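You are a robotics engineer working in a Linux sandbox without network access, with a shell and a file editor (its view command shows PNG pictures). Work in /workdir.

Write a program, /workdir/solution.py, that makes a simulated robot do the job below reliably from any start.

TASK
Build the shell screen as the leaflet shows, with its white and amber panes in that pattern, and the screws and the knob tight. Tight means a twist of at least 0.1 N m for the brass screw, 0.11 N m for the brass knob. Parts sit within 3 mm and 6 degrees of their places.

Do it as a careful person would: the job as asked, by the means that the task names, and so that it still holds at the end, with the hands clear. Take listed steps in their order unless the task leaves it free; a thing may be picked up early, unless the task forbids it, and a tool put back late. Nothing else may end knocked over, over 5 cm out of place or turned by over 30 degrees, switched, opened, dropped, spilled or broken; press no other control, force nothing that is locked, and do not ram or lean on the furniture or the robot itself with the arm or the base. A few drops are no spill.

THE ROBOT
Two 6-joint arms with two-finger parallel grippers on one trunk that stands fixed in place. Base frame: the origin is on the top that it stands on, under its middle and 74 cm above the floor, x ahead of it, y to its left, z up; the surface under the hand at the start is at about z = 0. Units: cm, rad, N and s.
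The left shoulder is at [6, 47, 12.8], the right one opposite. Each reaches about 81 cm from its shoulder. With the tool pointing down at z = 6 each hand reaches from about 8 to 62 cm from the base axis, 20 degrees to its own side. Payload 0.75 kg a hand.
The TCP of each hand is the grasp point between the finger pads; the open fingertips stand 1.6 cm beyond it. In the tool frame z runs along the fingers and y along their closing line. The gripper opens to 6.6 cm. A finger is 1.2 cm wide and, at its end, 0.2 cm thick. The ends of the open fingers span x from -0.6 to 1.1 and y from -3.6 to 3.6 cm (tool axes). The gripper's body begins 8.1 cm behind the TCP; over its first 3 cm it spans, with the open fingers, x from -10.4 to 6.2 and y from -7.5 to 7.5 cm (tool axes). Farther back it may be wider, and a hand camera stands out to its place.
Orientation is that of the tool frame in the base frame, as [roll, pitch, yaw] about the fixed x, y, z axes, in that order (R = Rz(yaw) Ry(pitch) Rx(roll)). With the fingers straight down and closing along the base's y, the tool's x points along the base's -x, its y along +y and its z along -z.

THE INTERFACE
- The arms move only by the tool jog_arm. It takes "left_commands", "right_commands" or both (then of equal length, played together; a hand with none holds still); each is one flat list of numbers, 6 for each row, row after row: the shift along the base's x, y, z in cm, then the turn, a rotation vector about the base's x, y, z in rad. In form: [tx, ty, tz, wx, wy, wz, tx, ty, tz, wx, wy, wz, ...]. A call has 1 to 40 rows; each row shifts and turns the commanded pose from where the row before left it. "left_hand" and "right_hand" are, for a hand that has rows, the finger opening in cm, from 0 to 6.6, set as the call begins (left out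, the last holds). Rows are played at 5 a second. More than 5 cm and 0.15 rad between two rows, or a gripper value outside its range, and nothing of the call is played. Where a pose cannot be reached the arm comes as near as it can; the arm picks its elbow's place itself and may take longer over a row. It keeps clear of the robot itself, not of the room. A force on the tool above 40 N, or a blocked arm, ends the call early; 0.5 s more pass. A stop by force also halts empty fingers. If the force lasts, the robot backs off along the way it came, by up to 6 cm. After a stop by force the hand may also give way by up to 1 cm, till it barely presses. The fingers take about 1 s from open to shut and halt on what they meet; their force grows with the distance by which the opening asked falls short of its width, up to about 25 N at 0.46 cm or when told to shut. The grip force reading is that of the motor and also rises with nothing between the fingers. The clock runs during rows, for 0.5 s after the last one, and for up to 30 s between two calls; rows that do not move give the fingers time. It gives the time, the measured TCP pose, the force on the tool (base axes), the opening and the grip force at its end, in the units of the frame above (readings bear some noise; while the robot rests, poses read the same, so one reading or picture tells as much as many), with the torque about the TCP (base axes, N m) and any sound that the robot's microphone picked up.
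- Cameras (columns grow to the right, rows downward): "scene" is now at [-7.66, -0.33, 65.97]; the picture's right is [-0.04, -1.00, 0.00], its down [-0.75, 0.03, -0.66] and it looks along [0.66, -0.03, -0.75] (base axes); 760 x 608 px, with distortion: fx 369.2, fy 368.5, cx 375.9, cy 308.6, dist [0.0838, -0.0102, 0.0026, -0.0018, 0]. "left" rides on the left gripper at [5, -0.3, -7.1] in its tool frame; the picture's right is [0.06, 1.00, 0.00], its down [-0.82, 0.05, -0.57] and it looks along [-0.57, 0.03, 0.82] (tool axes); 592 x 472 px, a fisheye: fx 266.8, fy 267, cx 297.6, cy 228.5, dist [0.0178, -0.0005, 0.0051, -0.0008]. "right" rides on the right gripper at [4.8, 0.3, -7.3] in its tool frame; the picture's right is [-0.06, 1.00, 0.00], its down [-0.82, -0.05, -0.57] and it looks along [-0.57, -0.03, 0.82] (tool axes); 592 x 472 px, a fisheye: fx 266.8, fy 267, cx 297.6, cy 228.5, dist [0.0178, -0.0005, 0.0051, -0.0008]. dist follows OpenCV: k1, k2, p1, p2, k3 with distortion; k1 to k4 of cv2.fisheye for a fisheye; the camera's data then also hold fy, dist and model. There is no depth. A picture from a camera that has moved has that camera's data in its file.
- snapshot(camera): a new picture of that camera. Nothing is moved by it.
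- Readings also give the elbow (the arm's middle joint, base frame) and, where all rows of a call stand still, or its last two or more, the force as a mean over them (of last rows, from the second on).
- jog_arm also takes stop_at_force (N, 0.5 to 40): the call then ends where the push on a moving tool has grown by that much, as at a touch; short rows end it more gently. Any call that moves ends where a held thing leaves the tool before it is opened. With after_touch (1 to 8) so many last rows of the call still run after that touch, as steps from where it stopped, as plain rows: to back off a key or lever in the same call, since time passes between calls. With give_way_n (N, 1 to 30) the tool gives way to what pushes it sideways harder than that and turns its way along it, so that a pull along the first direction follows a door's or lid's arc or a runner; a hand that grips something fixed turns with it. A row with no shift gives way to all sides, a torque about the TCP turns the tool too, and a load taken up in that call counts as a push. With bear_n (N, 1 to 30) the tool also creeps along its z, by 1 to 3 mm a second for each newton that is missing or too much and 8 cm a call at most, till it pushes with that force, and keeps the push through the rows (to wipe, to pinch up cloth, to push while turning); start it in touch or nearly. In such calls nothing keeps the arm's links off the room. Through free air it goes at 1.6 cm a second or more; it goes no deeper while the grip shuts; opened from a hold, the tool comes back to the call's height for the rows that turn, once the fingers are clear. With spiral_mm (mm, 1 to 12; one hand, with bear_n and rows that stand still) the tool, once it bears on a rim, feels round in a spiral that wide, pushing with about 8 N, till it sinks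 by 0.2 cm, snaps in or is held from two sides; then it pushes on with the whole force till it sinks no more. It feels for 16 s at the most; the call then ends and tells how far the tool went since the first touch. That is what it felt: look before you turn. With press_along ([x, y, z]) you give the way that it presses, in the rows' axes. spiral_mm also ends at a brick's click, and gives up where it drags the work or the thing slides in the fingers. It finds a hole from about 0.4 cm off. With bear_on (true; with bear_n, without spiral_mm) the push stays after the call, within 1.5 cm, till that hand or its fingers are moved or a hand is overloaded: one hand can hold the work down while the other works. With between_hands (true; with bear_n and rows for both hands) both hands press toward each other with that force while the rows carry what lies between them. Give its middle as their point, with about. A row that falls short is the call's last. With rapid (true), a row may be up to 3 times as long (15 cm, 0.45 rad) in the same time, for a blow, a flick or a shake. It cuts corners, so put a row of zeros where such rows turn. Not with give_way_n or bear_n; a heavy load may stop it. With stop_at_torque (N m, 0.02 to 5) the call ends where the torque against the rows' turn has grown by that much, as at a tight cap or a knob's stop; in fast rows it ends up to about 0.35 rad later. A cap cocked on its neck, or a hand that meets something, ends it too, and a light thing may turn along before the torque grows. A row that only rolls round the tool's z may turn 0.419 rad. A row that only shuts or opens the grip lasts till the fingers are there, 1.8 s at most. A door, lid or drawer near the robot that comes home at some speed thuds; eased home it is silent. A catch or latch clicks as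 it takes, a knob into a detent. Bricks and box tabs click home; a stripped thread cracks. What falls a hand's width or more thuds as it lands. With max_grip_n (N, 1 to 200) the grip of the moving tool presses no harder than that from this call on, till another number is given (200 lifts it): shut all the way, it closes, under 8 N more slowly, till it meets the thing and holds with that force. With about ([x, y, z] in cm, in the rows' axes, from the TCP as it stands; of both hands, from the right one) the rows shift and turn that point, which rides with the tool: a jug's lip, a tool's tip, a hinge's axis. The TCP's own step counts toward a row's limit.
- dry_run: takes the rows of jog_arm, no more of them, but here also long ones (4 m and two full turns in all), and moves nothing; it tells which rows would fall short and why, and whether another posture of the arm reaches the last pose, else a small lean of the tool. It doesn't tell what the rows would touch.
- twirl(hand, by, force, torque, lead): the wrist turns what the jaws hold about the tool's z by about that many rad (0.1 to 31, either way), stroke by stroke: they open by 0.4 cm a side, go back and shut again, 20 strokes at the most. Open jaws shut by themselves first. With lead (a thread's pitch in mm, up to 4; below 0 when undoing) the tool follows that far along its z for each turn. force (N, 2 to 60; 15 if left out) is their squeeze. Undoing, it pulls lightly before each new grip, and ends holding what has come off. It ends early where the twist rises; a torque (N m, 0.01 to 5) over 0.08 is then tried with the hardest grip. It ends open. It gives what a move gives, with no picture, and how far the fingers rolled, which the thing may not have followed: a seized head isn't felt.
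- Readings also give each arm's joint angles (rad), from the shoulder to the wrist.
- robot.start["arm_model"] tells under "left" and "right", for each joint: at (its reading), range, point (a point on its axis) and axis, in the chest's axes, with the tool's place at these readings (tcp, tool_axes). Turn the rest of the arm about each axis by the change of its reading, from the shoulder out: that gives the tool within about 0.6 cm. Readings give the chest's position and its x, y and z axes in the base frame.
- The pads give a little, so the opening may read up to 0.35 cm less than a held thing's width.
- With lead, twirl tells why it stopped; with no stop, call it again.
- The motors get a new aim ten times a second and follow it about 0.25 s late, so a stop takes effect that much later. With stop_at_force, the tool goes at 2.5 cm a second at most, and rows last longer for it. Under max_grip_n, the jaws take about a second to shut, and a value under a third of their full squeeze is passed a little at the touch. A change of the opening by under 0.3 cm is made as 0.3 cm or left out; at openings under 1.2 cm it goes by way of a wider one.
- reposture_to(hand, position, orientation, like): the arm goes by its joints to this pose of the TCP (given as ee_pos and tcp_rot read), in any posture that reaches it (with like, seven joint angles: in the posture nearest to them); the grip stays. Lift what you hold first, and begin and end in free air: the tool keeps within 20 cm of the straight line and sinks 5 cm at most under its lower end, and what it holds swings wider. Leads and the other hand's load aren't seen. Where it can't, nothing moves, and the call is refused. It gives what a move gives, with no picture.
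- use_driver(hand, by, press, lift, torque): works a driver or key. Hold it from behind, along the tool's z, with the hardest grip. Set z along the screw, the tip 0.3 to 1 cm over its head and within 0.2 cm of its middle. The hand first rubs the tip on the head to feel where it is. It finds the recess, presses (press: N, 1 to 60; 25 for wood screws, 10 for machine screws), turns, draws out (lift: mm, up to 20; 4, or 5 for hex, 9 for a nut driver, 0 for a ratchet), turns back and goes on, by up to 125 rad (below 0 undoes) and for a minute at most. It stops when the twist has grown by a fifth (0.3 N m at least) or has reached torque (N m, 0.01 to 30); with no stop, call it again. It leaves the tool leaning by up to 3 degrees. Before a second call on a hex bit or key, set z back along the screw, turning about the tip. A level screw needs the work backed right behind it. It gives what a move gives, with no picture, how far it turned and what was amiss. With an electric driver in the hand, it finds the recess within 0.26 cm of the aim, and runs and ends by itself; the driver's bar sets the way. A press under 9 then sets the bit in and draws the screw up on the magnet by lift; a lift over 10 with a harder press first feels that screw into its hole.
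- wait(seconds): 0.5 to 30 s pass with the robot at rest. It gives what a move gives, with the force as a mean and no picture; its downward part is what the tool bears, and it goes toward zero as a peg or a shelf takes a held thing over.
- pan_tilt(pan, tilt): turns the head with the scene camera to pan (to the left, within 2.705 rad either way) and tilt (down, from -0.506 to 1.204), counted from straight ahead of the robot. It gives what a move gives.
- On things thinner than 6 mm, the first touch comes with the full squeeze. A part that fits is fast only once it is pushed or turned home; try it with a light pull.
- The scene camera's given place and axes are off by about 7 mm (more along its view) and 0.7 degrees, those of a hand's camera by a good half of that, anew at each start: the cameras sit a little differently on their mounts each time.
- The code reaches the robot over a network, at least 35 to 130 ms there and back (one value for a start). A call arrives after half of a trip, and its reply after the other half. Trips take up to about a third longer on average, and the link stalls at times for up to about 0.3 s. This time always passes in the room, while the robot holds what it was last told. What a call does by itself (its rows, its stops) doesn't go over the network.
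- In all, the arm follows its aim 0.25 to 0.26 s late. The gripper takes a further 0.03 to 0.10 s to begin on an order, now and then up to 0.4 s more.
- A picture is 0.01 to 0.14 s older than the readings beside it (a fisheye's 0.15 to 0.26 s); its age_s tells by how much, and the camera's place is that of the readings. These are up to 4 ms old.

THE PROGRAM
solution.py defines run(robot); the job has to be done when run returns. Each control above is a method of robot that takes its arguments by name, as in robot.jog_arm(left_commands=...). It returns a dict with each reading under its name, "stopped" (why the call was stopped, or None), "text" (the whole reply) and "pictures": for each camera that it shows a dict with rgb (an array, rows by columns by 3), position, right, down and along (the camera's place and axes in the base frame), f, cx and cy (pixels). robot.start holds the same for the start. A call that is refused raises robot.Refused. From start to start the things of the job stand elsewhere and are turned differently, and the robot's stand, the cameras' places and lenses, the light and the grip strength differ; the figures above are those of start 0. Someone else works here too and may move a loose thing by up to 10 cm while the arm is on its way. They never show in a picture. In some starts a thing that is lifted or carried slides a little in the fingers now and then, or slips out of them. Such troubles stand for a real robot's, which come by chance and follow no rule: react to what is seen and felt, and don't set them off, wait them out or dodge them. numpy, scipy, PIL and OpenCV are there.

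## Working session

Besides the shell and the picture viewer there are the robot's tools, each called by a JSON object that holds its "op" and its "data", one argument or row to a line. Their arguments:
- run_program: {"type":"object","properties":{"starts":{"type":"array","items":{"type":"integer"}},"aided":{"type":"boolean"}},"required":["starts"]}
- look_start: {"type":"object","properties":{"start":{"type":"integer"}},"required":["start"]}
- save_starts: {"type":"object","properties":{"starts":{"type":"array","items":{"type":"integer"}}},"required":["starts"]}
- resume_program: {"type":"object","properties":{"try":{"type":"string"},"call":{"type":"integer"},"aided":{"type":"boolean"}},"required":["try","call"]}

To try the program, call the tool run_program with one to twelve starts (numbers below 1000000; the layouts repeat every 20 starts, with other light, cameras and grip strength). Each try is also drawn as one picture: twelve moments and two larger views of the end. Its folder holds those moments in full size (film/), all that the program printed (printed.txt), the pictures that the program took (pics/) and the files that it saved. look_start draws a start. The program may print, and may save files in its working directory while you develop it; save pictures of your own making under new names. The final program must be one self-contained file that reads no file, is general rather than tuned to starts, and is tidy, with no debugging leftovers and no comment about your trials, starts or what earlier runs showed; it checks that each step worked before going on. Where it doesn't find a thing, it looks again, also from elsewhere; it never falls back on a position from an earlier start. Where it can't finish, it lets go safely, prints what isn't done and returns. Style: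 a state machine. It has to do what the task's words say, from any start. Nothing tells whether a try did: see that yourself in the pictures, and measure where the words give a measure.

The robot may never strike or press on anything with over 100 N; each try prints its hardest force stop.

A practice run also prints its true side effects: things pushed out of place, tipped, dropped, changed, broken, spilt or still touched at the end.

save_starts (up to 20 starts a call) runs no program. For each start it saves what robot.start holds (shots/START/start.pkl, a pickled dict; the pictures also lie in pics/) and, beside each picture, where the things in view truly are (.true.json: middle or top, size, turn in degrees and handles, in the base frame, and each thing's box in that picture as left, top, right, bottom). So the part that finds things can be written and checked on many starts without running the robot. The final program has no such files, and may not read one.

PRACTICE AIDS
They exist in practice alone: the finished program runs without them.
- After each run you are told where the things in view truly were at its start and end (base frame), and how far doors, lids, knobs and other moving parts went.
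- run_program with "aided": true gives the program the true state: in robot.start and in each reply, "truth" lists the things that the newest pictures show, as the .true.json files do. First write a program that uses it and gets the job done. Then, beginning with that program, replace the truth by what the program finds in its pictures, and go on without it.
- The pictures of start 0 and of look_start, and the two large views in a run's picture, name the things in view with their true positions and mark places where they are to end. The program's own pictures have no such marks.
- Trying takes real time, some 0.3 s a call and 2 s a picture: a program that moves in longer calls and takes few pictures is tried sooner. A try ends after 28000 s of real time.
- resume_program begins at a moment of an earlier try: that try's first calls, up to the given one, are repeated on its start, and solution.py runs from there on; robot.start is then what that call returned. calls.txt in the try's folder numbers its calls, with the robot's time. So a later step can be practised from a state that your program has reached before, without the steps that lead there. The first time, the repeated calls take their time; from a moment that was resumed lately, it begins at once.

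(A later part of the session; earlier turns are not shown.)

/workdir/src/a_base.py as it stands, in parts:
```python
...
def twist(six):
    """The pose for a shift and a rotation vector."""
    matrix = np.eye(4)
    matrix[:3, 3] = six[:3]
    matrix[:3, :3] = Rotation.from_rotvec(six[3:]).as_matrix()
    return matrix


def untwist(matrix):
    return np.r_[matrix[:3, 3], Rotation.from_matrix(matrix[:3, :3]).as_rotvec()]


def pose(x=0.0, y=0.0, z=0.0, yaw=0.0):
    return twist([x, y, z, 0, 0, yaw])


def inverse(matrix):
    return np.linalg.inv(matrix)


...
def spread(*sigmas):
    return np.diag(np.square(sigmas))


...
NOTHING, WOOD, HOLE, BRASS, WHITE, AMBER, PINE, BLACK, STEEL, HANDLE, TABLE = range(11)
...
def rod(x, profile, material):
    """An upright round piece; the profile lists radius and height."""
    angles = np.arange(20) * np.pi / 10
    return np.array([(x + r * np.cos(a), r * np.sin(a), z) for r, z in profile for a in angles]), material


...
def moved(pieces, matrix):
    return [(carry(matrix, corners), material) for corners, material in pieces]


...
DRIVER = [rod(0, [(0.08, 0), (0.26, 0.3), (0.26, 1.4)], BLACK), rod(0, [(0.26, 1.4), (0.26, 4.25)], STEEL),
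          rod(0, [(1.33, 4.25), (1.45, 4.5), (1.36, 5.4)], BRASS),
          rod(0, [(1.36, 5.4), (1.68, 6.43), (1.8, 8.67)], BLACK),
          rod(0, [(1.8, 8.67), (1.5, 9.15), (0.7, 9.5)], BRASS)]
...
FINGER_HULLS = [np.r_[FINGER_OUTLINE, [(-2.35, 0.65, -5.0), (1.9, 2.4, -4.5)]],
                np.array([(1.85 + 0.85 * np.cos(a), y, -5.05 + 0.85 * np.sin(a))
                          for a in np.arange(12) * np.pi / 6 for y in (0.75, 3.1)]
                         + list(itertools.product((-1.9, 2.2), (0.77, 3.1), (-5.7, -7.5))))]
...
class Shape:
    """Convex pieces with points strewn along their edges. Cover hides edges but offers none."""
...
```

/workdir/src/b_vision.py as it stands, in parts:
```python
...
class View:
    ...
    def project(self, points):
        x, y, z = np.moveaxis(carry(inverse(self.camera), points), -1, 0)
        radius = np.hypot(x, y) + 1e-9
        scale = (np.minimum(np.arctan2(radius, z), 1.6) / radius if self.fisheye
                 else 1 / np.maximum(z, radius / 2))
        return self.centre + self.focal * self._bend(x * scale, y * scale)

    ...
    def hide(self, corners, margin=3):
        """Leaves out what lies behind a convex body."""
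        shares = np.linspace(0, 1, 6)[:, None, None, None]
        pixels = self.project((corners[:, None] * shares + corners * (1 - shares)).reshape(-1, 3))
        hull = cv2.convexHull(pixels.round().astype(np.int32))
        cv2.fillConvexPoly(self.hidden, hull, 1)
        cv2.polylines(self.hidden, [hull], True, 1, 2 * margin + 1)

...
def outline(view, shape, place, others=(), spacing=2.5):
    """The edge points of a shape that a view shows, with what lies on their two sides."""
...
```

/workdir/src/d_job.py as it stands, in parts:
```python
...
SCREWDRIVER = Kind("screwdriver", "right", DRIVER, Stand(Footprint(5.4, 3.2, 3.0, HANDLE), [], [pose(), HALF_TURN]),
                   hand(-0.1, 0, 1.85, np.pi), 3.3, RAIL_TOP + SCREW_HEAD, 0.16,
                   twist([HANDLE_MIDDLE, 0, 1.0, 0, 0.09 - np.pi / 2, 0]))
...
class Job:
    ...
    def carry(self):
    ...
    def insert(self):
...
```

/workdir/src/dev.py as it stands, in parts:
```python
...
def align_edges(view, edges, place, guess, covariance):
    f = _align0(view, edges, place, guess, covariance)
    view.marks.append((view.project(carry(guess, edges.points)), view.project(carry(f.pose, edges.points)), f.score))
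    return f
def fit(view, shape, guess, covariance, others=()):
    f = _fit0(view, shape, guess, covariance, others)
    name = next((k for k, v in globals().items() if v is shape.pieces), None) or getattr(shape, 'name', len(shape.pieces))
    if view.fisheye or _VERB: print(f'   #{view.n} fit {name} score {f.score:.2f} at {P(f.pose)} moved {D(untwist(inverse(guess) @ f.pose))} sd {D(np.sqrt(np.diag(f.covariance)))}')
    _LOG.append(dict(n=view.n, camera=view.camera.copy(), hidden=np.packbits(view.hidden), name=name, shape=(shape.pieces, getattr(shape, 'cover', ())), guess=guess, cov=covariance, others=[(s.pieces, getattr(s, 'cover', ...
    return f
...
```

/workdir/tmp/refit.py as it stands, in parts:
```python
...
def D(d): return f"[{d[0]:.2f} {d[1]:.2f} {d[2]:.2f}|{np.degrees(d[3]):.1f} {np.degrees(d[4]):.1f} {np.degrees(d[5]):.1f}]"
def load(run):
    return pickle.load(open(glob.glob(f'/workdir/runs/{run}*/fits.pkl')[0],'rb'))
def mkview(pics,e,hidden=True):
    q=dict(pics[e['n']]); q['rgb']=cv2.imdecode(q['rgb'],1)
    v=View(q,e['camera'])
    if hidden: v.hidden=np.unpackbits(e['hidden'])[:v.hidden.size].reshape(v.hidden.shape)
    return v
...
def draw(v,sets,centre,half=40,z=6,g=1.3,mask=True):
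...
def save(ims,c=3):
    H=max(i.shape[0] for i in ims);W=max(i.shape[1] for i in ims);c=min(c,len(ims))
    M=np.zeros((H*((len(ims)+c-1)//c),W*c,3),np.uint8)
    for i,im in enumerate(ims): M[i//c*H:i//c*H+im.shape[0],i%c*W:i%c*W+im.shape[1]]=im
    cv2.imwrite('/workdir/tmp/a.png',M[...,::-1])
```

View /workdir/start0/pics/000_scene.png

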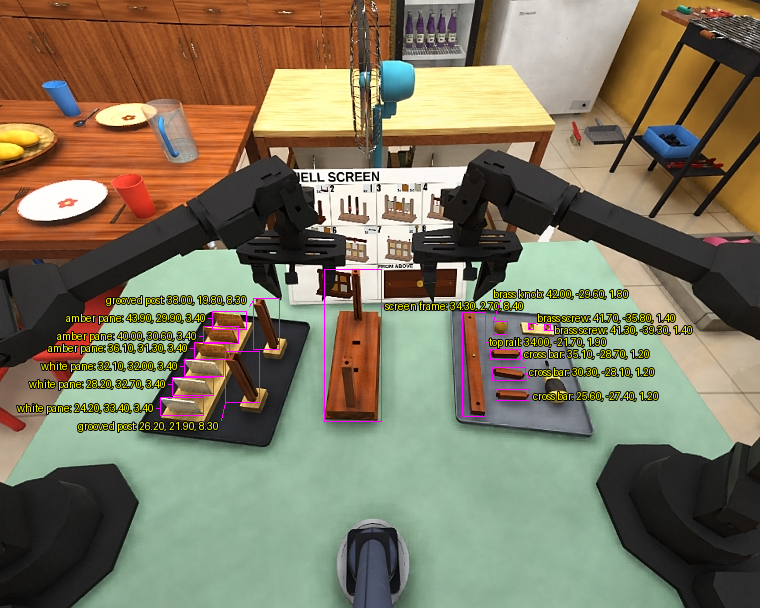

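```bash
cd /workdir && grep -n -E "#(717|718|720|721|723|724) fit" runs/028*/printed.txt | cut -c1-200; cat > tmp/d6.py <<'E'
import sys; sys.path.insert(0,'tmp')
from refit import *
ims=[]
for run,ns in (('028',[718,721,724]),('030',[756,758,764])):
    pics,log=load(run)
    for n in ns:
        e=[e for e in log if e['n']==n][-1]
        v=mkview(pics,e); sh=Shape(e['shape'][0])
        o=outline(v,sh,e['pose'],spacing=3)
        px=v.project(carry(e['pose'],o.points))
        half=60 if run=='028' else 150
        ims.append(draw(v,[(px,(255,0,0))],(px.min(0)+px.max(0))/2,half=half,z=300//half,mask=False,g=1.6))
save(ims,3)
E
python3 tmp/d6.py
```

```text
47:   #717 fit 34 score 0.88 at (23.78,-2.94,-0.02|-0.2,-0.1,-8.1) moved [0.04 -0.18 -0.02|-0.2 -0.1 0.0] sd [0.04 0.01 0.03|0.0 0.1 0.1]
48:   #717 fit 5 score 0.53 at (12.97,-1.36,26.52|3.8,-0.1,-5.5) moved [-0.01 -0.05 -0.02|0.6 -0.2 -0.0] sd [0.01 0.01 0.02|0.3 0.2 0.1]
50:   #718 fit 34 score 0.85 at (23.68,-2.89,-0.00|-0.1,0.0,-8.2) moved [-0.05 -0.12 0.00|-0.1 0.0 -0.1] sd [0.01 0.02 0.02|0.1 0.1 0.1]
51:   #718 fit 5 score 0.69 at (13.11,-1.49,26.79|3.7,0.1,-5.5) moved [0.14 -0.08 0.28|-0.1 0.2 -0.0] sd [0.04 0.09 0.03|0.6 0.5 0.1]
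54:   #720 fit 34 score 0.75 at (23.55,-2.74,-0.06|0.0,0.1,-8.1) moved [-0.20 0.07 -0.05|0.1 0.1 0.1] sd [0.02 0.01 0.02|0.0 0.1 0.0]
55:   #720 fit 5 score 0.53 at (13.11,-1.11,26.31|3.2,-0.2,-95.3) moved [-0.02 -0.03 -0.03|0.3 -0.1 -0.0] sd [0.01 0.01 0.02|0.2 0.1 0.1]
57:   #721 fit 34 score 0.84 at (23.72,-2.85,-0.02|-0.1,-0.0,-8.2) moved [-0.00 -0.01 -0.01|-0.0 0.0 0.0] sd [0.01 0.01 0.01|0.1 0.1 0.1]
58:   #721 fit 5 score 0.78 at (13.02,-1.24,26.58|3.1,-0.3,-95.3) moved [0.14 -0.07 0.27|-0.1 -0.1 -0.0] sd [0.08 0.05 0.02|0.5 0.5 0.1]
61:   #723 fit 34 score 0.79 at (23.85,-2.78,0.02|0.1,-0.2,-8.3) moved [0.12 0.08 0.04|0.1 -0.2 -0.1] sd [0.03 0.02 0.03|0.0 0.1 0.1]
62:   #723 fit 5 score 0.54 at (13.47,-1.41,26.56|2.8,0.2,174.8) moved [0.03 0.05 0.06|-0.1 0.1 0.0] sd [0.01 0.01 0.02|0.3 0.2 0.1]
64:   #724 fit 34 score 0.86 at (23.71,-2.83,-0.03|-0.1,-0.0,-8.2) moved [-0.01 0.01 -0.01|-0.0 0.0 0.0] sd [0.01 0.01 0.01|0.1 0.1 0.1]
65:   #724 fit 5 score 0.62 at (13.34,-1.40,26.82|2.7,0.3,174.8) moved [0.13 0.02 0.26|-0.0 0.0 0.0] sd [0.06 0.09 0.03|0.6 0.5 0.1]
```

View /workdir/tmp/a.png

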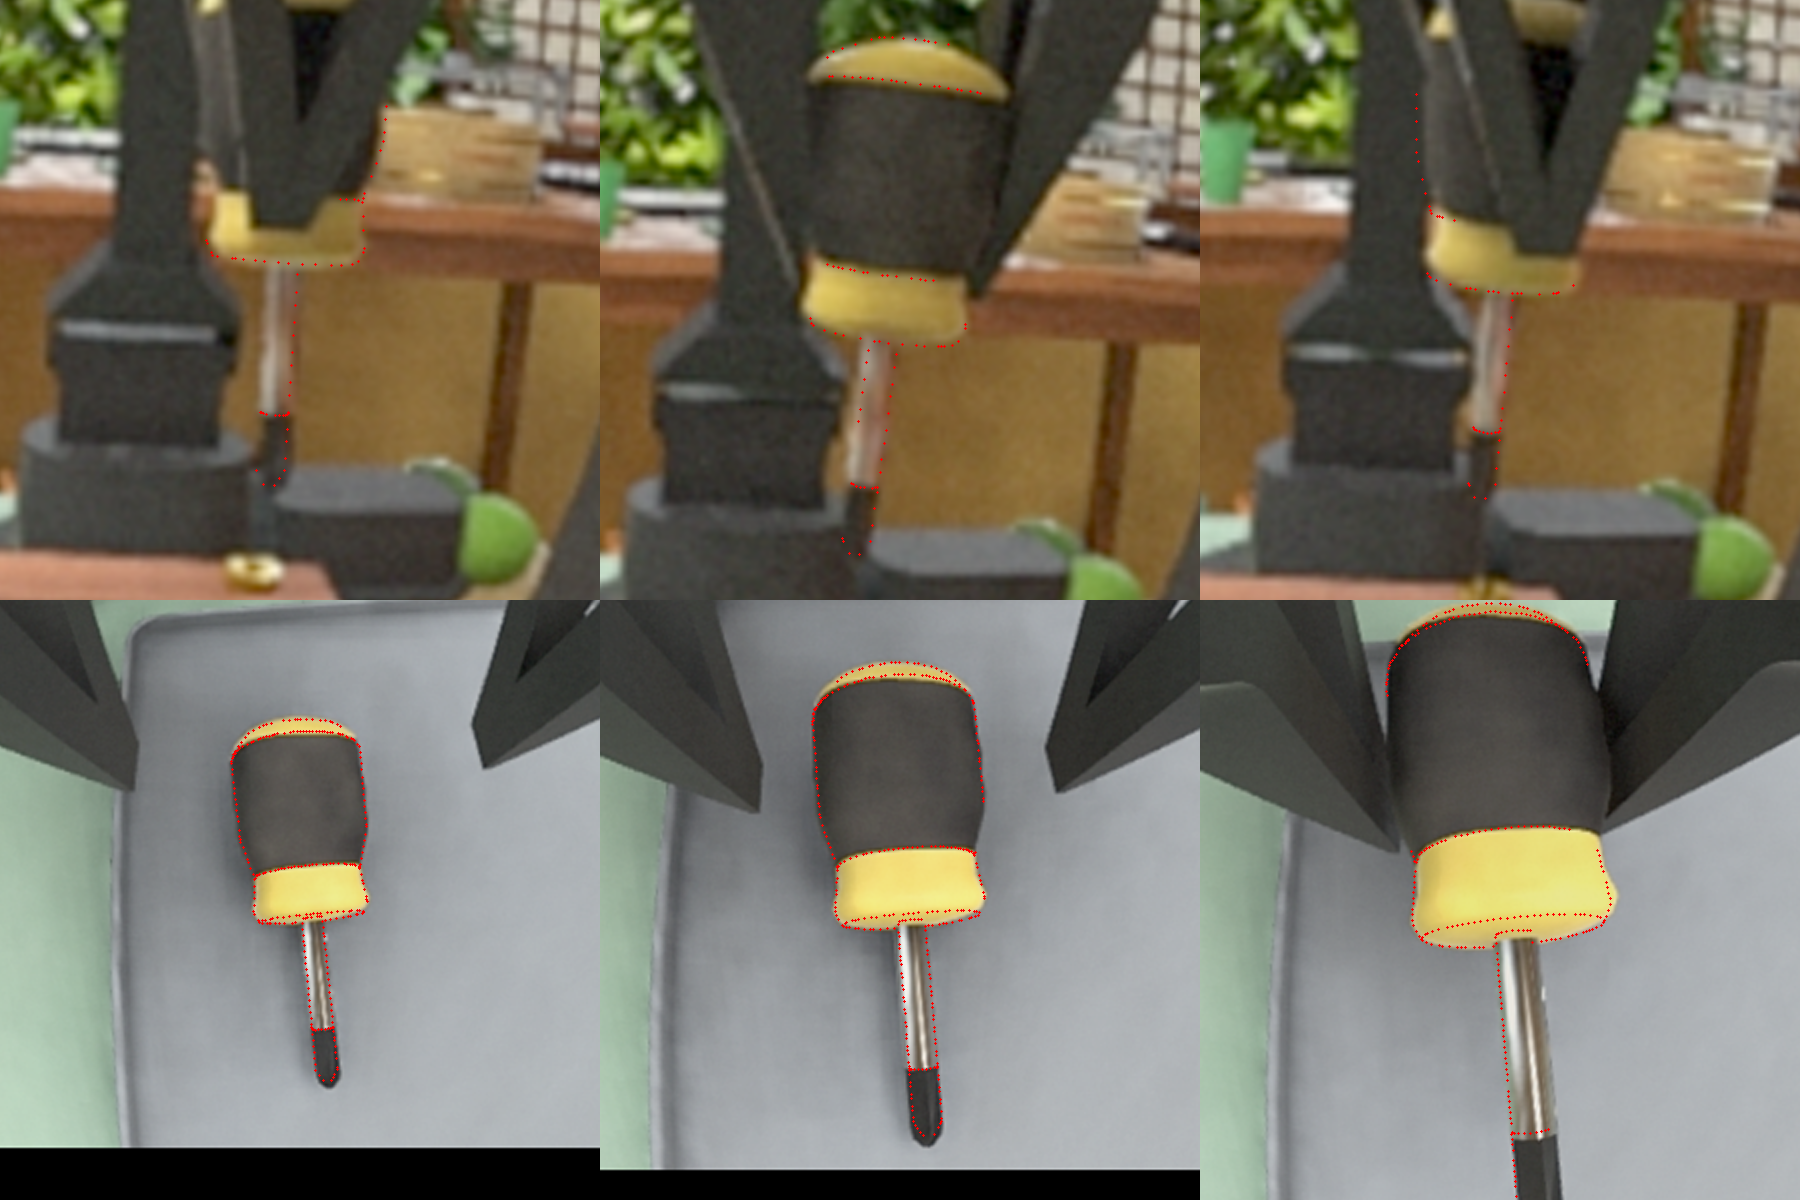

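```bash
cd /workdir && cat > tmp/d7.py <<'E'
import sys; sys.path.insert(0,'tmp')
from refit import *
from multiprocessing import Pool
data=[]
def mk(p):
    return [rod(0,[(p['r0'],0),(p['rs'],p['z0']),(p['rs'],p['z1'])],BLACK), rod(0,[(p['rs'],p['z1']),(p['rs'],p['z2'])],STEEL),
      rod(0,[(p['r2'],p['z2']),(p['r3'],p['z3']),(p['r4'],p['z4'])],BRASS),
      rod(0,[(p['r4'],p['z4']),(p['r5'],p['z5']),(p['r6'],p['z6'])],BLACK),
      rod(0,[(p['r6'],p['z6']),(p['r7'],p['z7']),(p['r8'],9.5)],BRASS)]
p0=dict(r0=.08,rs=.26,z0=.3,z1=1.4,z2=4.25,r2=1.33,r3=1.45,z3=4.5,r4=1.36,z4=5.4,r5=1.68,z5=6.43,r6=1.8,z6=8.67,r7=1.5,z7=9.15,r8=.7)
pics,log=load('028')
st=pickle.load(open(glob.glob('runs/028*/states.pkl')[0],'rb')); job=pickle.loads([v for k,v in st.items() if k!='held'][0][1])
mount=job[2]['arms']['right'][2]['mount']
for n in (692,700,709,711,714,717,718,721,723,724):
    e=[e for e in log if e['n']==n][-1]
    T=e['pose']@(LY:=(twist([6.9,0,1.0,0,0.09-np.pi/2,0]) if n==692 else pose(z=-6.9)))
    data.append((f'028/{n}',mkview(pics,e),T))
for n,off in ((705,57),(707,8)):
    v=mkview(pics,dict(n=n,camera=mount),False)
    for hull in FINGER_HULLS:
        for side in (1,-1): v.hide((hull+[0,3.2/2,0])*[1,side,1])
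    f=fit(v,Shape(moved(DRIVER,pose(z=-7))),twist([0,0,0,0,np.radians(off)+np.pi,0]),spread(.4,.1,.5,.03,.15,.001))
    data.append((f'028/{n}',v,f.pose@pose(z=-7)))
pics,log=load('030')
for n in (756,758,764):
    e=[e for e in log if e['n']==n][-1]
    data.append((f'030/{n}',mkview(pics,e),e['pose']@(SCREWDRIVER.lying if n<760 else np.eye(4))))
cov=spread(.15,.15,.2,.03,.03,.001)
def ev(p,ret=False):
    sh=Shape(moved(mk(p),pose(z=-5))); out=[]
    for name,v,T in data:
        P_=T@pose(z=5)
        for k in range(2):
            e=outline(v,sh,P_); f=align_edges(v,e,P_,P_,cov); P_=f.pose
        out.append((f.score,P_@pose(z=-5)))
    return out if ret else np.mean([o[0] for o in out])
if __name__=='__main__':
    p=dict(p0); best=ev(p); print('start',best,[round(o[0],2) for o in ev(p,True)],flush=True)
    T0=[d[2] for d in data]
    for rnd,st_ in enumerate((.08,.06,.05,.04,.03)):
      with Pool(4) as pool:
        for k in p:
            s=st_*(0.4 if k in('rs','r0') else 1.5 if k[0]=='z' else 1)
            c=[dict(p,**{k:p[k]+d*s}) for d in (-2,-1,1,2)]
            r=pool.map(ev,c)
            if max(r)>best+.001: best=max(r); p=c[int(np.argmax(r))]
      o=ev(p,True); data=[(d[0],d[1],x[1]) for d,x in zip(data,o)]; best=ev(p)
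      print(rnd,round(best,3),{k:round(v,2) for k,v in p.items()},flush=True)
    for d,x,t in zip(data,ev(p,True),T0): print(d[0],round(x[0],2),D(untwist(inverse(t)@x[1])),x[1][:3,3])
E
nproc; time timeout 550 python3 tmp/d7.py 2>&1 | cut -c1-330
```

```text
2
start 0.6115109113664929 [np.float64(0.72), np.float64(0.52), np.float64(0.47), np.float64(0.48), np.float64(0.54), np.float64(0.56), np.float64(0.69), np.float64(0.81), np.float64(0.55), np.float64(0.7), np.float64(0.62), np.float64(0.58), np.float64(0.74), np.float64(0.69), np.float64(0.49)]
0 0.632 {'r0': 0.11, 'rs': 0.29, 'z0': 0.3, 'z1': 1.4, 'z2': 4.25, 'r2': 1.25, 'r3': 1.45, 'z3': 4.5, 'r4': 1.36, 'z4': 5.4, 'r5': 1.84, 'z5': 6.43, 'r6': 1.8, 'z6': 8.67, 'r7': 1.5, 'z7': 9.15, 'r8': 0.7}
1 0.64 {'r0': 0.11, 'rs': 0.32, 'z0': 0.3, 'z1': 1.4, 'z2': 4.25, 'r2': 1.31, 'r3': 1.45, 'z3': 4.5, 'r4': 1.36, 'z4': 5.4, 'r5': 1.84, 'z5': 6.43, 'r6': 1.8, 'z6': 8.67, 'r7': 1.5, 'z7': 9.15, 'r8': 0.7}
2 0.663 {'r0': 0.13, 'rs': 0.32, 'z0': 0.38, 'z1': 1.4, 'z2': 4.25, 'r2': 1.31, 'r3': 1.45, 'z3': 4.5, 'r4': 1.36, 'z4': 5.4, 'r5': 1.74, 'z5': 6.43, 'r6': 1.8, 'z6': 8.67, 'r7': 1.45, 'z7': 9.15, 'r8': 0.7}
3 0.663 {'r0': 0.15, 'rs': 0.28, 'z0': 0.38, 'z1': 1.4, 'z2': 4.25, 'r2': 1.31, 'r3': 1.45, 'z3': 4.5, 'r4': 1.36, 'z4': 5.4, 'r5': 1.74, 'z5': 6.43, 'r6': 1.8, 'z6': 8.67, 'r7': 1.45, 'z7': 9.15, 'r8': 0.7}
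4 0.669 {'r0': 0.15, 'rs': 0.31, 'z0': 0.33, 'z1': 1.4, 'z2': 4.25, 'r2': 1.31, 'r3': 1.45, 'z3': 4.5, 'r4': 1.36, 'z4': 5.4, 'r5': 1.74, 'z5': 6.43, 'r6': 1.8, 'z6': 8.67, 'r7': 1.45, 'z7': 9.15, 'r8': 0.7}
028/692 0.74 [-0.09 0.02 0.01|0.3 1.1 0.0] [ 33.35 -36.5    1.16]
028/700 0.6 [0.13 0.04 -0.04|0.5 -0.2 -0.0] [ 33.39 -36.38   6.09]
028/709 0.61 [-0.08 0.47 -0.00|5.2 0.6 -0.0] [ 30.52 -29.32   0.52]
028/711 0.63 [-0.01 0.04 -0.08|1.8 -0.4 -0.0] [ 30.61 -29.31   0.51]
028/714 0.63 [-0.00 0.06 -0.02|1.2 -0.2 -0.0] [ 30.44 -29.46   3.48]
028/717 0.61 [0.00 0.03 0.03|0.8 0.0 -0.0] [13.03 -0.87 19.67]
028/718 0.77 [-0.22 -0.28 -0.00|-2.1 2.5 0.0] [12.89 -1.3  19.89]
028/721 0.83 [0.26 -0.06 -0.02|0.4 1.2 -0.0] [13.3  -1.57 19.67]
028/723 0.56 [-0.01 0.00 0.05|-0.2 0.2 0.0] [13.47 -1.74 19.72]
028/724 0.72 [0.00 0.13 0.00|0.9 1.5 -0.0] [13.33 -1.86 19.93]
028/705 0.64 [-0.04 -0.07 -0.00|-0.5 0.2 -0.0] [ 5.63 -0.11  3.79]
028/707 0.63 [0.02 -0.04 0.03|-0.5 -0.3 0.0] [ 0.83 -0.49  6.57]
030/756 0.77 [-0.11 0.04 0.02|0.4 0.9 0.0] [ 33.19 -36.5    0.98]
030/758 0.7 [-0.12 -0.02 0.01|-0.1 1.2 -0.0] [ 33.16 -36.54   1.06]
030/764 0.59 [0.10 0.04 -0.05|0.2 0.1 -0.0] [ 33.02 -36.58   4.82]
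real	1m9.296s
user	2m10.904s
sys	0m0.474s
```

```bash
cd /workdir && awk '/FASTEN step 12/{p=1} /== #753/{p=0} p' runs/030*/printed.txt | grep -v "fit " | cut -c1-230 | head -120
```

```text
== #598 t=1074 FASTEN step 12 screw frame (24.08,-2.17,-0.02|-0.0,-0.0,-11.2)
   #599 left -> (22.00,31.00,26.00|0.0,-0.0,-34.4) err [0.07 -0.05 -0.14|-0.2 0.1 0.3] F [-0.8, 0.0, -1.9] w 6.57 
   #600 roll (2.85, 0.2) {} -> False at 2.84 Tz 0.031 (13.70,-0.10,19.62|-0.2,0.9,-81.4) w 0.97 
   #601 grip (2.58,) w 2.56 force 0.0
   #602 roll (-2.85, 0.4) {} -> False at -2.84 Tz -0.050 (13.63,-0.01,19.38|-0.5,0.9,-116.1) w 2.56 [([13.6, -0.2, 17.7], 166.0, 0), ([41.2, -39.3, 1.4], -98.0, 0), ([42.0, -29.6, 1.8], -98.0, 0)]
   #604 right -> (13.73,-0.10,19.85|0.0,-0.0,-116.0) err [0.00 -0.07 -0.07|0.7 0.4 -0.0] F [-0.7, -1.5, 0.0] w 2.56 
   #605 grip (0,) w 0.97 force 24.8
   #606 roll (2.85, 0.2) {'stop_at_torque': 0.05} -> False at 2.84 Tz 0.028 (13.61,-0.15,19.75|-0.0,0.6,-81.6) w 0.97 
   #607 grip (2.58,) w 2.56 force 0.1
   #608 roll (-2.85, 0.4) {} -> False at -2.83 Tz 0.001 (13.64,-0.08,19.81|-0.6,0.5,-116.4) w 2.56 [([13.6, -0.3, 17.6], -156.0, 0), ([41.2, -39.3, 1.4], -98.0, 0), ([42.0, -29.6, 1.8], -98.0, 0)]
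   #610 right -> (13.68,-0.14,19.76|0.0,-0.0,-116.1) err [-0.04 -0.03 0.17|0.5 -0.0 -0.4] F [-1.2, -1.0, -0.8] w 2.56 
   #611 right -> (13.68,-0.14,19.76|0.0,-0.0,-116.1) err [-0.04 0.08 0.05|0.4 0.0 -0.1] F [-0.9, -11.8, -5.8] w 2.56 
   #612 right -> (13.68,-0.14,19.76|0.0,-0.0,-116.1) err [-0.04 0.05 0.01|0.4 0.0 -0.1] F [0.4, 5.7, 2.7] w 2.56 
   #613 grip (0,) w 0.99 force 25.2
   #614 roll (2.85, 0.2) {'stop_at_torque': 0.05} -> False at 2.84 Tz 0.027 (13.54,-0.27,19.76|0.2,0.1,-81.3) w 0.97 
   #615 grip (2.58,) w 2.56 force 0.0
   #616 roll (-2.85, 0.4) {} -> False at -2.85 Tz -0.030 (13.76,-0.19,19.87|-0.3,0.4,-115.9) w 2.56 [([13.5, -0.5, 17.5], -120.0, 0), ([41.2, -39.3, 1.4], -98.0, 0), ([42.0, -29.6, 1.8], -98.0, 0)]
   #618 right -> (13.58,-0.39,19.69|-0.0,-0.0,-115.6) err [0.08 -0.02 -0.22|-0.4 0.0 0.1] F [0.0, -0.3, -1.1] w 2.56 
   #619 right -> (13.58,-0.39,19.69|-0.0,-0.0,-115.6) err [-0.04 0.05 -0.21|-0.1 0.2 0.2] F [-1.0, -1.5, -3.0] w 2.56 
   #620 right -> (13.58,-0.39,19.69|-0.0,-0.0,-115.6) err [0.03 -0.04 -0.14|-0.1 -0.0 -0.2] F [0.5, 2.9, 0.2] w 2.56 
   #621 right -> (13.58,-0.39,19.69|-0.0,-0.0,-115.6) err [0.01 -0.07 -0.07|-0.1 0.2 0.1] F [1.3, 7.4, 3.2] w 2.56 
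   #622 grip (0,) w 0.94 force 25.5
   #623 roll (2.85, 0.2) {'stop_at_torque': 0.05} -> False at 2.85 Tz 0.046 (13.57,-0.64,19.76|0.3,-0.3,-82.0) w 0.94 
   #624 grip (2.58,) w 2.54 force 0.1
   #625 roll (-2.85, 0.4) {} -> False at -2.84 Tz -0.020 (13.61,-0.50,19.92|-0.2,0.3,-116.3) w 2.54 [([13.4, -0.7, 17.5], -85.0, 0), ([41.2, -39.3, 1.4], -98.0, 0), ([42.0, -29.6, 1.8], -98.0, 0)]
   #627 right -> (13.52,-0.51,19.61|0.0,-0.0,-116.0) err [-0.09 0.02 0.08|-0.0 0.0 0.2] F [-0.3, -1.6, -1.2] w 2.54 
   #628 right -> (13.52,-0.51,19.61|0.0,-0.0,-116.0) err [-0.06 0.02 0.09|-0.0 0.0 0.0] F [-1.0, -7.7, -4.2] w 2.54 
   #629 grip (0,) w 0.94 force 24.9
   #630 roll (2.85, 0.2) {'stop_at_torque': 0.05} -> False at 2.84 Tz 0.048 (13.39,-0.62,19.71|0.2,-0.1,-81.3) w 0.92 
   #631 grip (2.58,) w 2.62 force 0.1
   #632 roll (-2.85, 0.4) {} -> False at -2.84 Tz -0.016 (13.46,-0.58,19.75|-0.1,0.3,-115.6) w 2.62 [([13.3, -0.8, 17.4], -54.0, 0), ([41.2, -39.3, 1.4], -98.0, 0), ([42.0, -29.6, 1.8], -98.0, 0)]
   #634 right -> (13.40,-0.70,19.55|0.0,-0.0,-115.3) err [0.04 0.02 -0.24|-0.1 0.1 0.0] F [-1.9, -8.1, -5.0] w 2.62 
   #635 right -> (13.40,-0.70,19.55|0.0,-0.0,-115.3) err [-0.08 0.04 -0.01|-0.0 0.0 0.2] F [0.7, 8.4, 2.1] w 2.62 
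   #636 right -> (13.40,-0.70,19.55|0.0,-0.0,-115.3) err [0.07 -0.02 -0.00|-0.0 0.2 0.1] F [0.1, -4.6, -2.9] w 2.62 
   #637 grip (0,) w 0.92 force 24.8
   #638 roll (2.85, 0.2) {'stop_at_torque': 0.05} -> False at 2.84 Tz 0.060 (13.34,-0.81,19.53|0.1,-0.0,-81.2) w 0.92 
   #639 grip (2.58,) w 2.62 force 0.1
   #640 roll (-2.85, 0.4) {} -> False at -2.83 Tz -0.004 (13.30,-0.79,19.60|-0.2,0.1,-116.4) w 2.62 [([13.3, -0.9, 17.3], -17.0, 0), ([41.2, -39.3, 1.4], -98.0, 0), ([42.0, -29.6, 1.8], -98.0, 0)]
   #642 grip (0,) w 0.92 force 25.2
   #643 jog_arm STOP stopped in row 29 (right hand): the held thing left the tool; the commanded pose is now the measured one stopped in row 29 (right hand): the held thing left the tool; the commanded pose is now the measured one
FASTEN: the right arm was stopped: stopped in row 29 (right hand): the held thing left the tool; the commanded pose is now the measured one
== #643 t=1211 RECOVER step 12 screw frame (23.95,-2.10,-0.02|-0.0,-0.0,-7.3)
   #644 grip (6.6,) w 6.57 force 0.2
   #645 grip (1.5,) w 1.49 force 0.1
   #646 right -> (22.00,-31.00,26.00|0.0,-0.0,34.4) err [0.02 0.12 1.25|0.2 1.1 0.0] F [2.6, 0.6, 1.6] w 1.49 
== #647 t=1222 PARK step 12 screw frame (23.82,-2.44,0.00|-0.0,-0.0,-9.8)
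== #647 t=1222 FASTEN step 12 screw frame (23.82,-2.44,0.00|-0.0,-0.0,-9.8)
   #648 right -> (13.49,-0.64,21.27|-0.0,-0.0,-9.8) err [-0.03 -0.11 0.54|0.9 0.1 0.0] F [-0.5, -1.6, -0.1] w 2.6 
   #649 roll (-2.85, 0.4) {} -> False at -2.84 Tz -0.047 (13.40,-0.65,21.23|-0.8,0.8,-115.7) w 2.6 [([13.3, -0.7, 17.2], 70.0, 0), ([41.2, -39.3, 1.4], -98.0, 0), ([42.0, -29.6, 1.8], -98.0, 0)]
   #651 right -> (13.43,-0.67,19.85|0.0,-0.0,-115.8) err [-0.04 0.12 -0.09|1.0 0.4 0.0] F [-0.5, -1.3, -2.0] w 2.6 
   #652 right -> (13.43,-0.67,19.85|0.0,-0.0,-115.8) err [0.04 0.11 -0.19|0.2 0.1 0.1] F [0.5, 5.2, 1.4] w 2.6 
   #653 right -> (13.43,-0.67,19.85|0.0,-0.0,-115.8) err [0.05 0.13 -0.18|0.3 0.1 0.1] F [1.2, 11.4, 4.3] w 2.6 
   #654 right -> (13.43,-0.67,19.85|0.0,-0.0,-115.8) err [0.01 -0.01 -0.19|-0.1 -0.1 0.2] F [0.7, 11.0, 4.7] w 2.6 
   #655 right -> (13.43,-0.67,19.85|0.0,-0.0,-115.8) err [-0.02 -0.02 -0.21|-0.1 -0.1 -0.2] F [2.3, 11.5, 4.0] w 2.6 
   #656 grip (0,) w 0.97 force 24.6
   #657 jog_arm STOP stopped in row 4 (right hand): the torque grew by the amount asked; the commanded pose is now the measured one stopped in row 4 (right hand): the torque grew by the amount asked; the commanded pose is now the 
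   #657 roll (2.85, 0.2) {'stop_at_torque': 0.05} -> True at -2.19 Tz -0.036 (13.20,-0.64,19.59|-0.4,-0.2,-153.1) w 0.92 
   #658 jog_arm STOP stopped in row 3 (right hand): the torque grew by the amount asked; the commanded pose is now the measured one stopped in row 3 (right hand): the torque grew by the amount asked; the commanded pose is now the 
   #658 roll (2.85, 0.1) {'stop_at_torque': 0.05} -> True at -2.14 Tz 0.009 (13.11,-0.65,19.61|-0.2,-0.2,-155.8) w 0.9 
   #659 grip (2.58,) w 2.6 force 0.1
   #660 right -> (13.14,-0.65,22.59|-0.2,-0.2,-155.4) err [-0.07 0.07 0.71|1.2 -0.0 0.1] F [-0.6, 0.2, -3.4] w 2.6 
== #660 t=1249 CHECK step 12 screw frame (23.91,-2.29,-0.02|-0.0,0.0,-9.2)
   #662 right -> (13.57,-0.59,22.75|-0.0,0.0,-9.2) err [0.19 0.08 0.32|-0.2 -0.0 0.4] F [-1.1, -9.9, -6.0] w 2.6 
   #664 right -> (22.00,-31.00,26.00|0.0,-0.0,34.4) err [0.07 0.08 0.38|0.2 -0.4 -0.1] F [-0.1, 2.2, 1.8] w 2.6 
== #664 t=1264 PARK step 13 screw frame (23.73,-2.41,-0.02|-0.0,0.0,-10.0)
== #664 t=1264 FIND step 13 screw frame (23.73,-2.41,-0.02|-0.0,0.0,-10.0)
   #666 right -> (41.48,-39.20,9.41|-0.0,-0.0,12.4) err [0.10 0.05 0.33|-0.2 -0.2 0.5] F [-0.9, -0.9, -1.4] w 4.12 
== #667 t=1269 GRASP step 13 screw frame (23.73,-2.41,-0.02|-0.0,0.0,-10.0)
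   #668 right -> (41.36,-39.12,6.79|0.0,-0.0,12.6) err [0.08 0.02 0.02|-0.2 -0.1 0.2] F [-2.5, 0.0, -2.1] w 3.11 
   #670 right -> (41.35,-39.15,4.61|0.0,-0.0,12.5) err [0.07 -0.14 -0.07|-0.2 -0.1 -0.1] F [-2.1, -0.3, -2.3] w 3.11 
   #671 right -> (41.35,-39.15,3.81|0.0,-0.0,12.5) err [0.09 -0.13 0.07|-0.2 -0.2 0.3] F [-1.6, 0.0, -0.6] w 3.11 
   #672 right -> (41.35,-39.15,3.81|0.0,-0.0,12.5) err [0.03 -0.05 0.07|-0.0 -0.1 0.1] F [-3.0, -0.3, -1.9] w 3.11 
   #673 grip (0,) w 0.97 force 25.0
   #674 right -> (41.38,-39.19,7.88|-0.1,-0.1,12.5) err [0.01 0.06 -0.06|0.1 0.2 0.2] F [5.1, 1.4, 0.1] w 0.97 
   #675 find_held held (0.04,0.03,-3.07|0.4,-1.9,-0.0) 
== #675 t=1282 CARRY step 13 screw frame (23.73,-2.41,-0.02|-0.0,0.0,-10.0)
   #676 left -> (33.15,12.19,27.81|-0.0,-37.3,-100.0) err [0.06 0.02 -0.13|0.6 -0.5 -0.2] F [4.2, -4.4, 2.6] w 6.57 
   #677 right -> (34.12,-4.26,22.48|-0.0,0.0,-10.0) err [-0.44 -0.09 0.27|0.6 -0.1 -0.2] F [-3.8, -5.7, -3.5] w 0.97 
   #678 find_held held (0.02,0.03,-3.08|0.5,-2.8,-0.0) 
   #679 sight_both foot -0.39 -0.24 1.81 rot [ 1.01 -2.96 -0.26] held [-0.02  0.02  3.03] [([13.3, -0.8, 17.2], 58.0, 0), ([33.6, -4.5, 20.5], -120.0, 3)]
== #679 t=1292 INSERT step 13 screw frame (23.73,-2.38,-0.02|-0.0,-0.0,-9.8)
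   #680 right -> (34.13,-4.18,21.34|-0.0,-0.0,-9.8) err [-0.06 -0.16 0.10|0.3 0.1 0.1] F [2.1, 3.3, 2.5] w 0.97 
   #689 find_held held (0.02,0.03,-3.03|0.7,-3.4,-0.0) 
   #690 sight_both foot 0.08 -0.12 0.32 rot [ 0.48 -2.86 -0.19] held [-0.02  0.04  3.05] [([13.3, -0.8, 17.2], 58.0, 0), ([34.1, -4.5, 19.0], -120.0, 2)]
   #692 aim [0 0] calls 13 foot 0.00 -0.09 0.35 rot [ 0.43 -2.84 -0.04] held [-0.02  0.04  3.05] [([13.3, -0.8, 17.2], 58.0, 0), ([34.1, -4.5, 19.0], -120.0, 2)]
   #693 dip 1.05 (34.26,-4.09,19.92|-1.7,1.1,-9.8) F [5.9, 7.5, 5.4]
   #694 find_held held (0.05,0.03,-3.05|0.6,-3.4,-0.0) 
   #695 sight_both foot 0.02 -0.01 -0.99 rot [-1.03 -2.41  0.02] held [-0.05  0.03  3.05] [([13.4, -0.8, 17.2], 58.0, 0), ([34.1, -4.3, 17.7], -121.0, 0)]
   #696 right -> (34.14,-4.16,19.41|-0.1,-0.0,-9.8) err [0.04 0.03 0.47|0.7 -0.4 -0.1] F [8.7, 13.3, 12.4] w 0.97 T
== #696 t=1317 FASTEN step 13 screw frame (23.78,-2.37,-0.02|-0.1,-0.0,-9.8)
   #697 left -> (22.00,31.00,26.00|0.0,-0.0,-34.4) err [0.00 -0.08 0.03|-0.3 -0.3 0.4] F [2.7, -2.2, 3.4] w 6.57 
   #698 roll (2.85, 0.2) {} -> False at 2.83 Tz 0.042 (34.14,-4.16,19.84|0.2,0.8,-105.0) w 0.97 
   #699 grip (2.58,) w 2.56 force 0.1
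   #700 roll (-2.85, 0.4) {} -> False at -2.83 Tz -0.034 (34.00,-3.96,19.86|-0.2,1.0,-140.2) w 2.56 [([13.4, -0.8, 17.2], 58.0, 0), ([34.1, -4.3, 17.7], 145.0, 0), ([42.0, -29.6, 1.8], -98.0, 0)]
   #702 right -> (33.94,-4.15,19.86|0.0,-0.0,-139.9) err [-0.02 0.11 -0.17|0.5 -0.3 0.2] F [7.8, 13.1, 5.4] w 2.56 
   #703 right -> (33.94,-4.15,19.86|0.0,-0.0,-139.9) err [-0.09 0.02 0.38|0.3 -0.1 -0.0] F [-6.2, -9.7, -6.3] w 2.56 
   #704 right -> (33.94,-4.15,19.86|0.0,-0.0,-139.9) err [0.05 0.16 0.03|0.5 -0.3 -0.1] F [6.3, 9.1, 4.6] w 2.56 
   #705 right -> (33.94,-4.15,19.86|0.0,-0.0,-139.9) err [-0.01 0.07 -0.14|0.1 -0.1 -0.1] F [1.3, 2.2, 1.0] w 2.56 
   #706 right -> (33.94,-4.15,19.86|0.0,-0.0,-139.9) err [-0.02 0.03 -0.23|0.0 -0.0 -0.2] F [2.9, 5.6, 1.8] w 2.56 
   #707 grip (0,) w 0.97 force 25.1
   #708 roll (2.85, 0.2) {'stop_at_torque': 0.05} -> False at 2.84 Tz 0.069 (33.84,-4.15,20.02|0.3,0.2,-105.1) w 0.97 
   #709 grip (2.58,) w 2.56 force 0.1
   #710 roll (-2.85, 0.4) {} -> False at -2.84 Tz 0.008 (33.77,-4.19,19.96|-0.2,0.0,-139.8) w 2.56 [([13.4, -0.8, 17.2], 58.0, 0), ([34.2, -4.2, 17.6], -178.0, 0), ([42.0, -29.6, 1.8], -98.0, 0)]
   #712 right -> (34.10,-4.10,19.78|0.0,-0.0,-139.5) err [-0.14 0.08 0.33|0.2 -0.1 0.0] F [-7.3, -10.6, -6.4] w 2.56 
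   #713 right -> (34.10,-4.10,19.78|0.0,-0.0,-139.5) err [-0.02 0.07 0.10|0.1 -0.2 -0.1] F [6.3, 9.7, 5.5] w 2.56 
   #714 right -> (34.10,-4.10,19.78|0.0,-0.0,-139.5) err [-0.07 -0.03 -0.10|-0.2 -0.0 -0.1] F [-1.4, -1.8, -2.6] w 2.56 
   #715 grip (0,) w 0.97 force 25.3
   #716 roll (2.85, 0.2) {'stop_at_torque': 0.05} -> False at 2.85 Tz 0.053 (34.13,-4.34,19.73|0.3,-0.0,-105.8) w 0.97 
   #717 grip (2.58,) w 2.56 force 0.1
   #718 roll (-2.85, 0.4) {} -> False at -2.83 Tz 0.038 (33.99,-4.20,19.91|-0.2,0.2,-140.5) w 2.56 [([13.5, -0.8, 17.2], 58.0, 0), ([34.3, -4.3, 17.5], -143.0, 0), ([42.0, -29.6, 1.8], -98.0, 0)]
   #720 right -> (34.26,-4.21,19.70|0.0,-0.0,-140.2) err [-0.17 0.07 -0.05|0.0 -0.1 0.3] F [-5.9, -9.6, -6.1] w 2.56 
   #721 right -> (34.26,-4.21,19.70|0.0,-0.0,-140.2) err [0.00 0.01 -0.10|-0.2 0.1 -0.0] F [2.1, 3.6, 0.6] w 2.56 
   #722 right -> (34.26,-4.21,19.70|0.0,-0.0,-140.2) err [0.01 0.02 -0.22|-0.2 0.1 -0.1] F [3.9, 6.6, 1.9] w 2.56 
   #723 right -> (34.26,-4.21,19.70|0.0,-0.0,-140.2) err [-0.05 -0.02 -0.00|-0.1 0.2 -0.0] F [3.8, 6.8, 2.1] w 2.56 
   #724 grip (0,) w 0.97 force 24.7
   #725 roll (2.85, 0.2) {'stop_at_torque': 0.05} -> False at 2.84 Tz 0.062 (34.14,-4.26,19.80|-0.0,0.1,-105.8) w 0.99 
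   #726 grip (2.58,) w 2.58 force 0.0
   #727 roll (-2.85, 0.4) {} -> False at -2.83 Tz -0.022 (34.19,-4.26,20.00|-0.1,0.2,-140.6) w 2.58 [([13.6, -0.8, 17.2], 58.0, 0), ([34.3, -4.4, 17.5], -105.0, 0), ([42.0, -29.6, 1.8], -98.0, 0)]
   #729 right -> (34.43,-4.25,19.62|-0.0,-0.0,-140.2) err [-0.19 0.12 0.06|-0.0 0.1 0.2] F [-6.4, -9.2, -7.2] w 2.58 
   #730 right -> (34.43,-4.25,19.62|0.0,-0.0,-140.2) err [-0.10 -0.03 -0.01|-0.1 0.2 0.2] F [-4.7, -8.5, -6.1] w 2.58 
```

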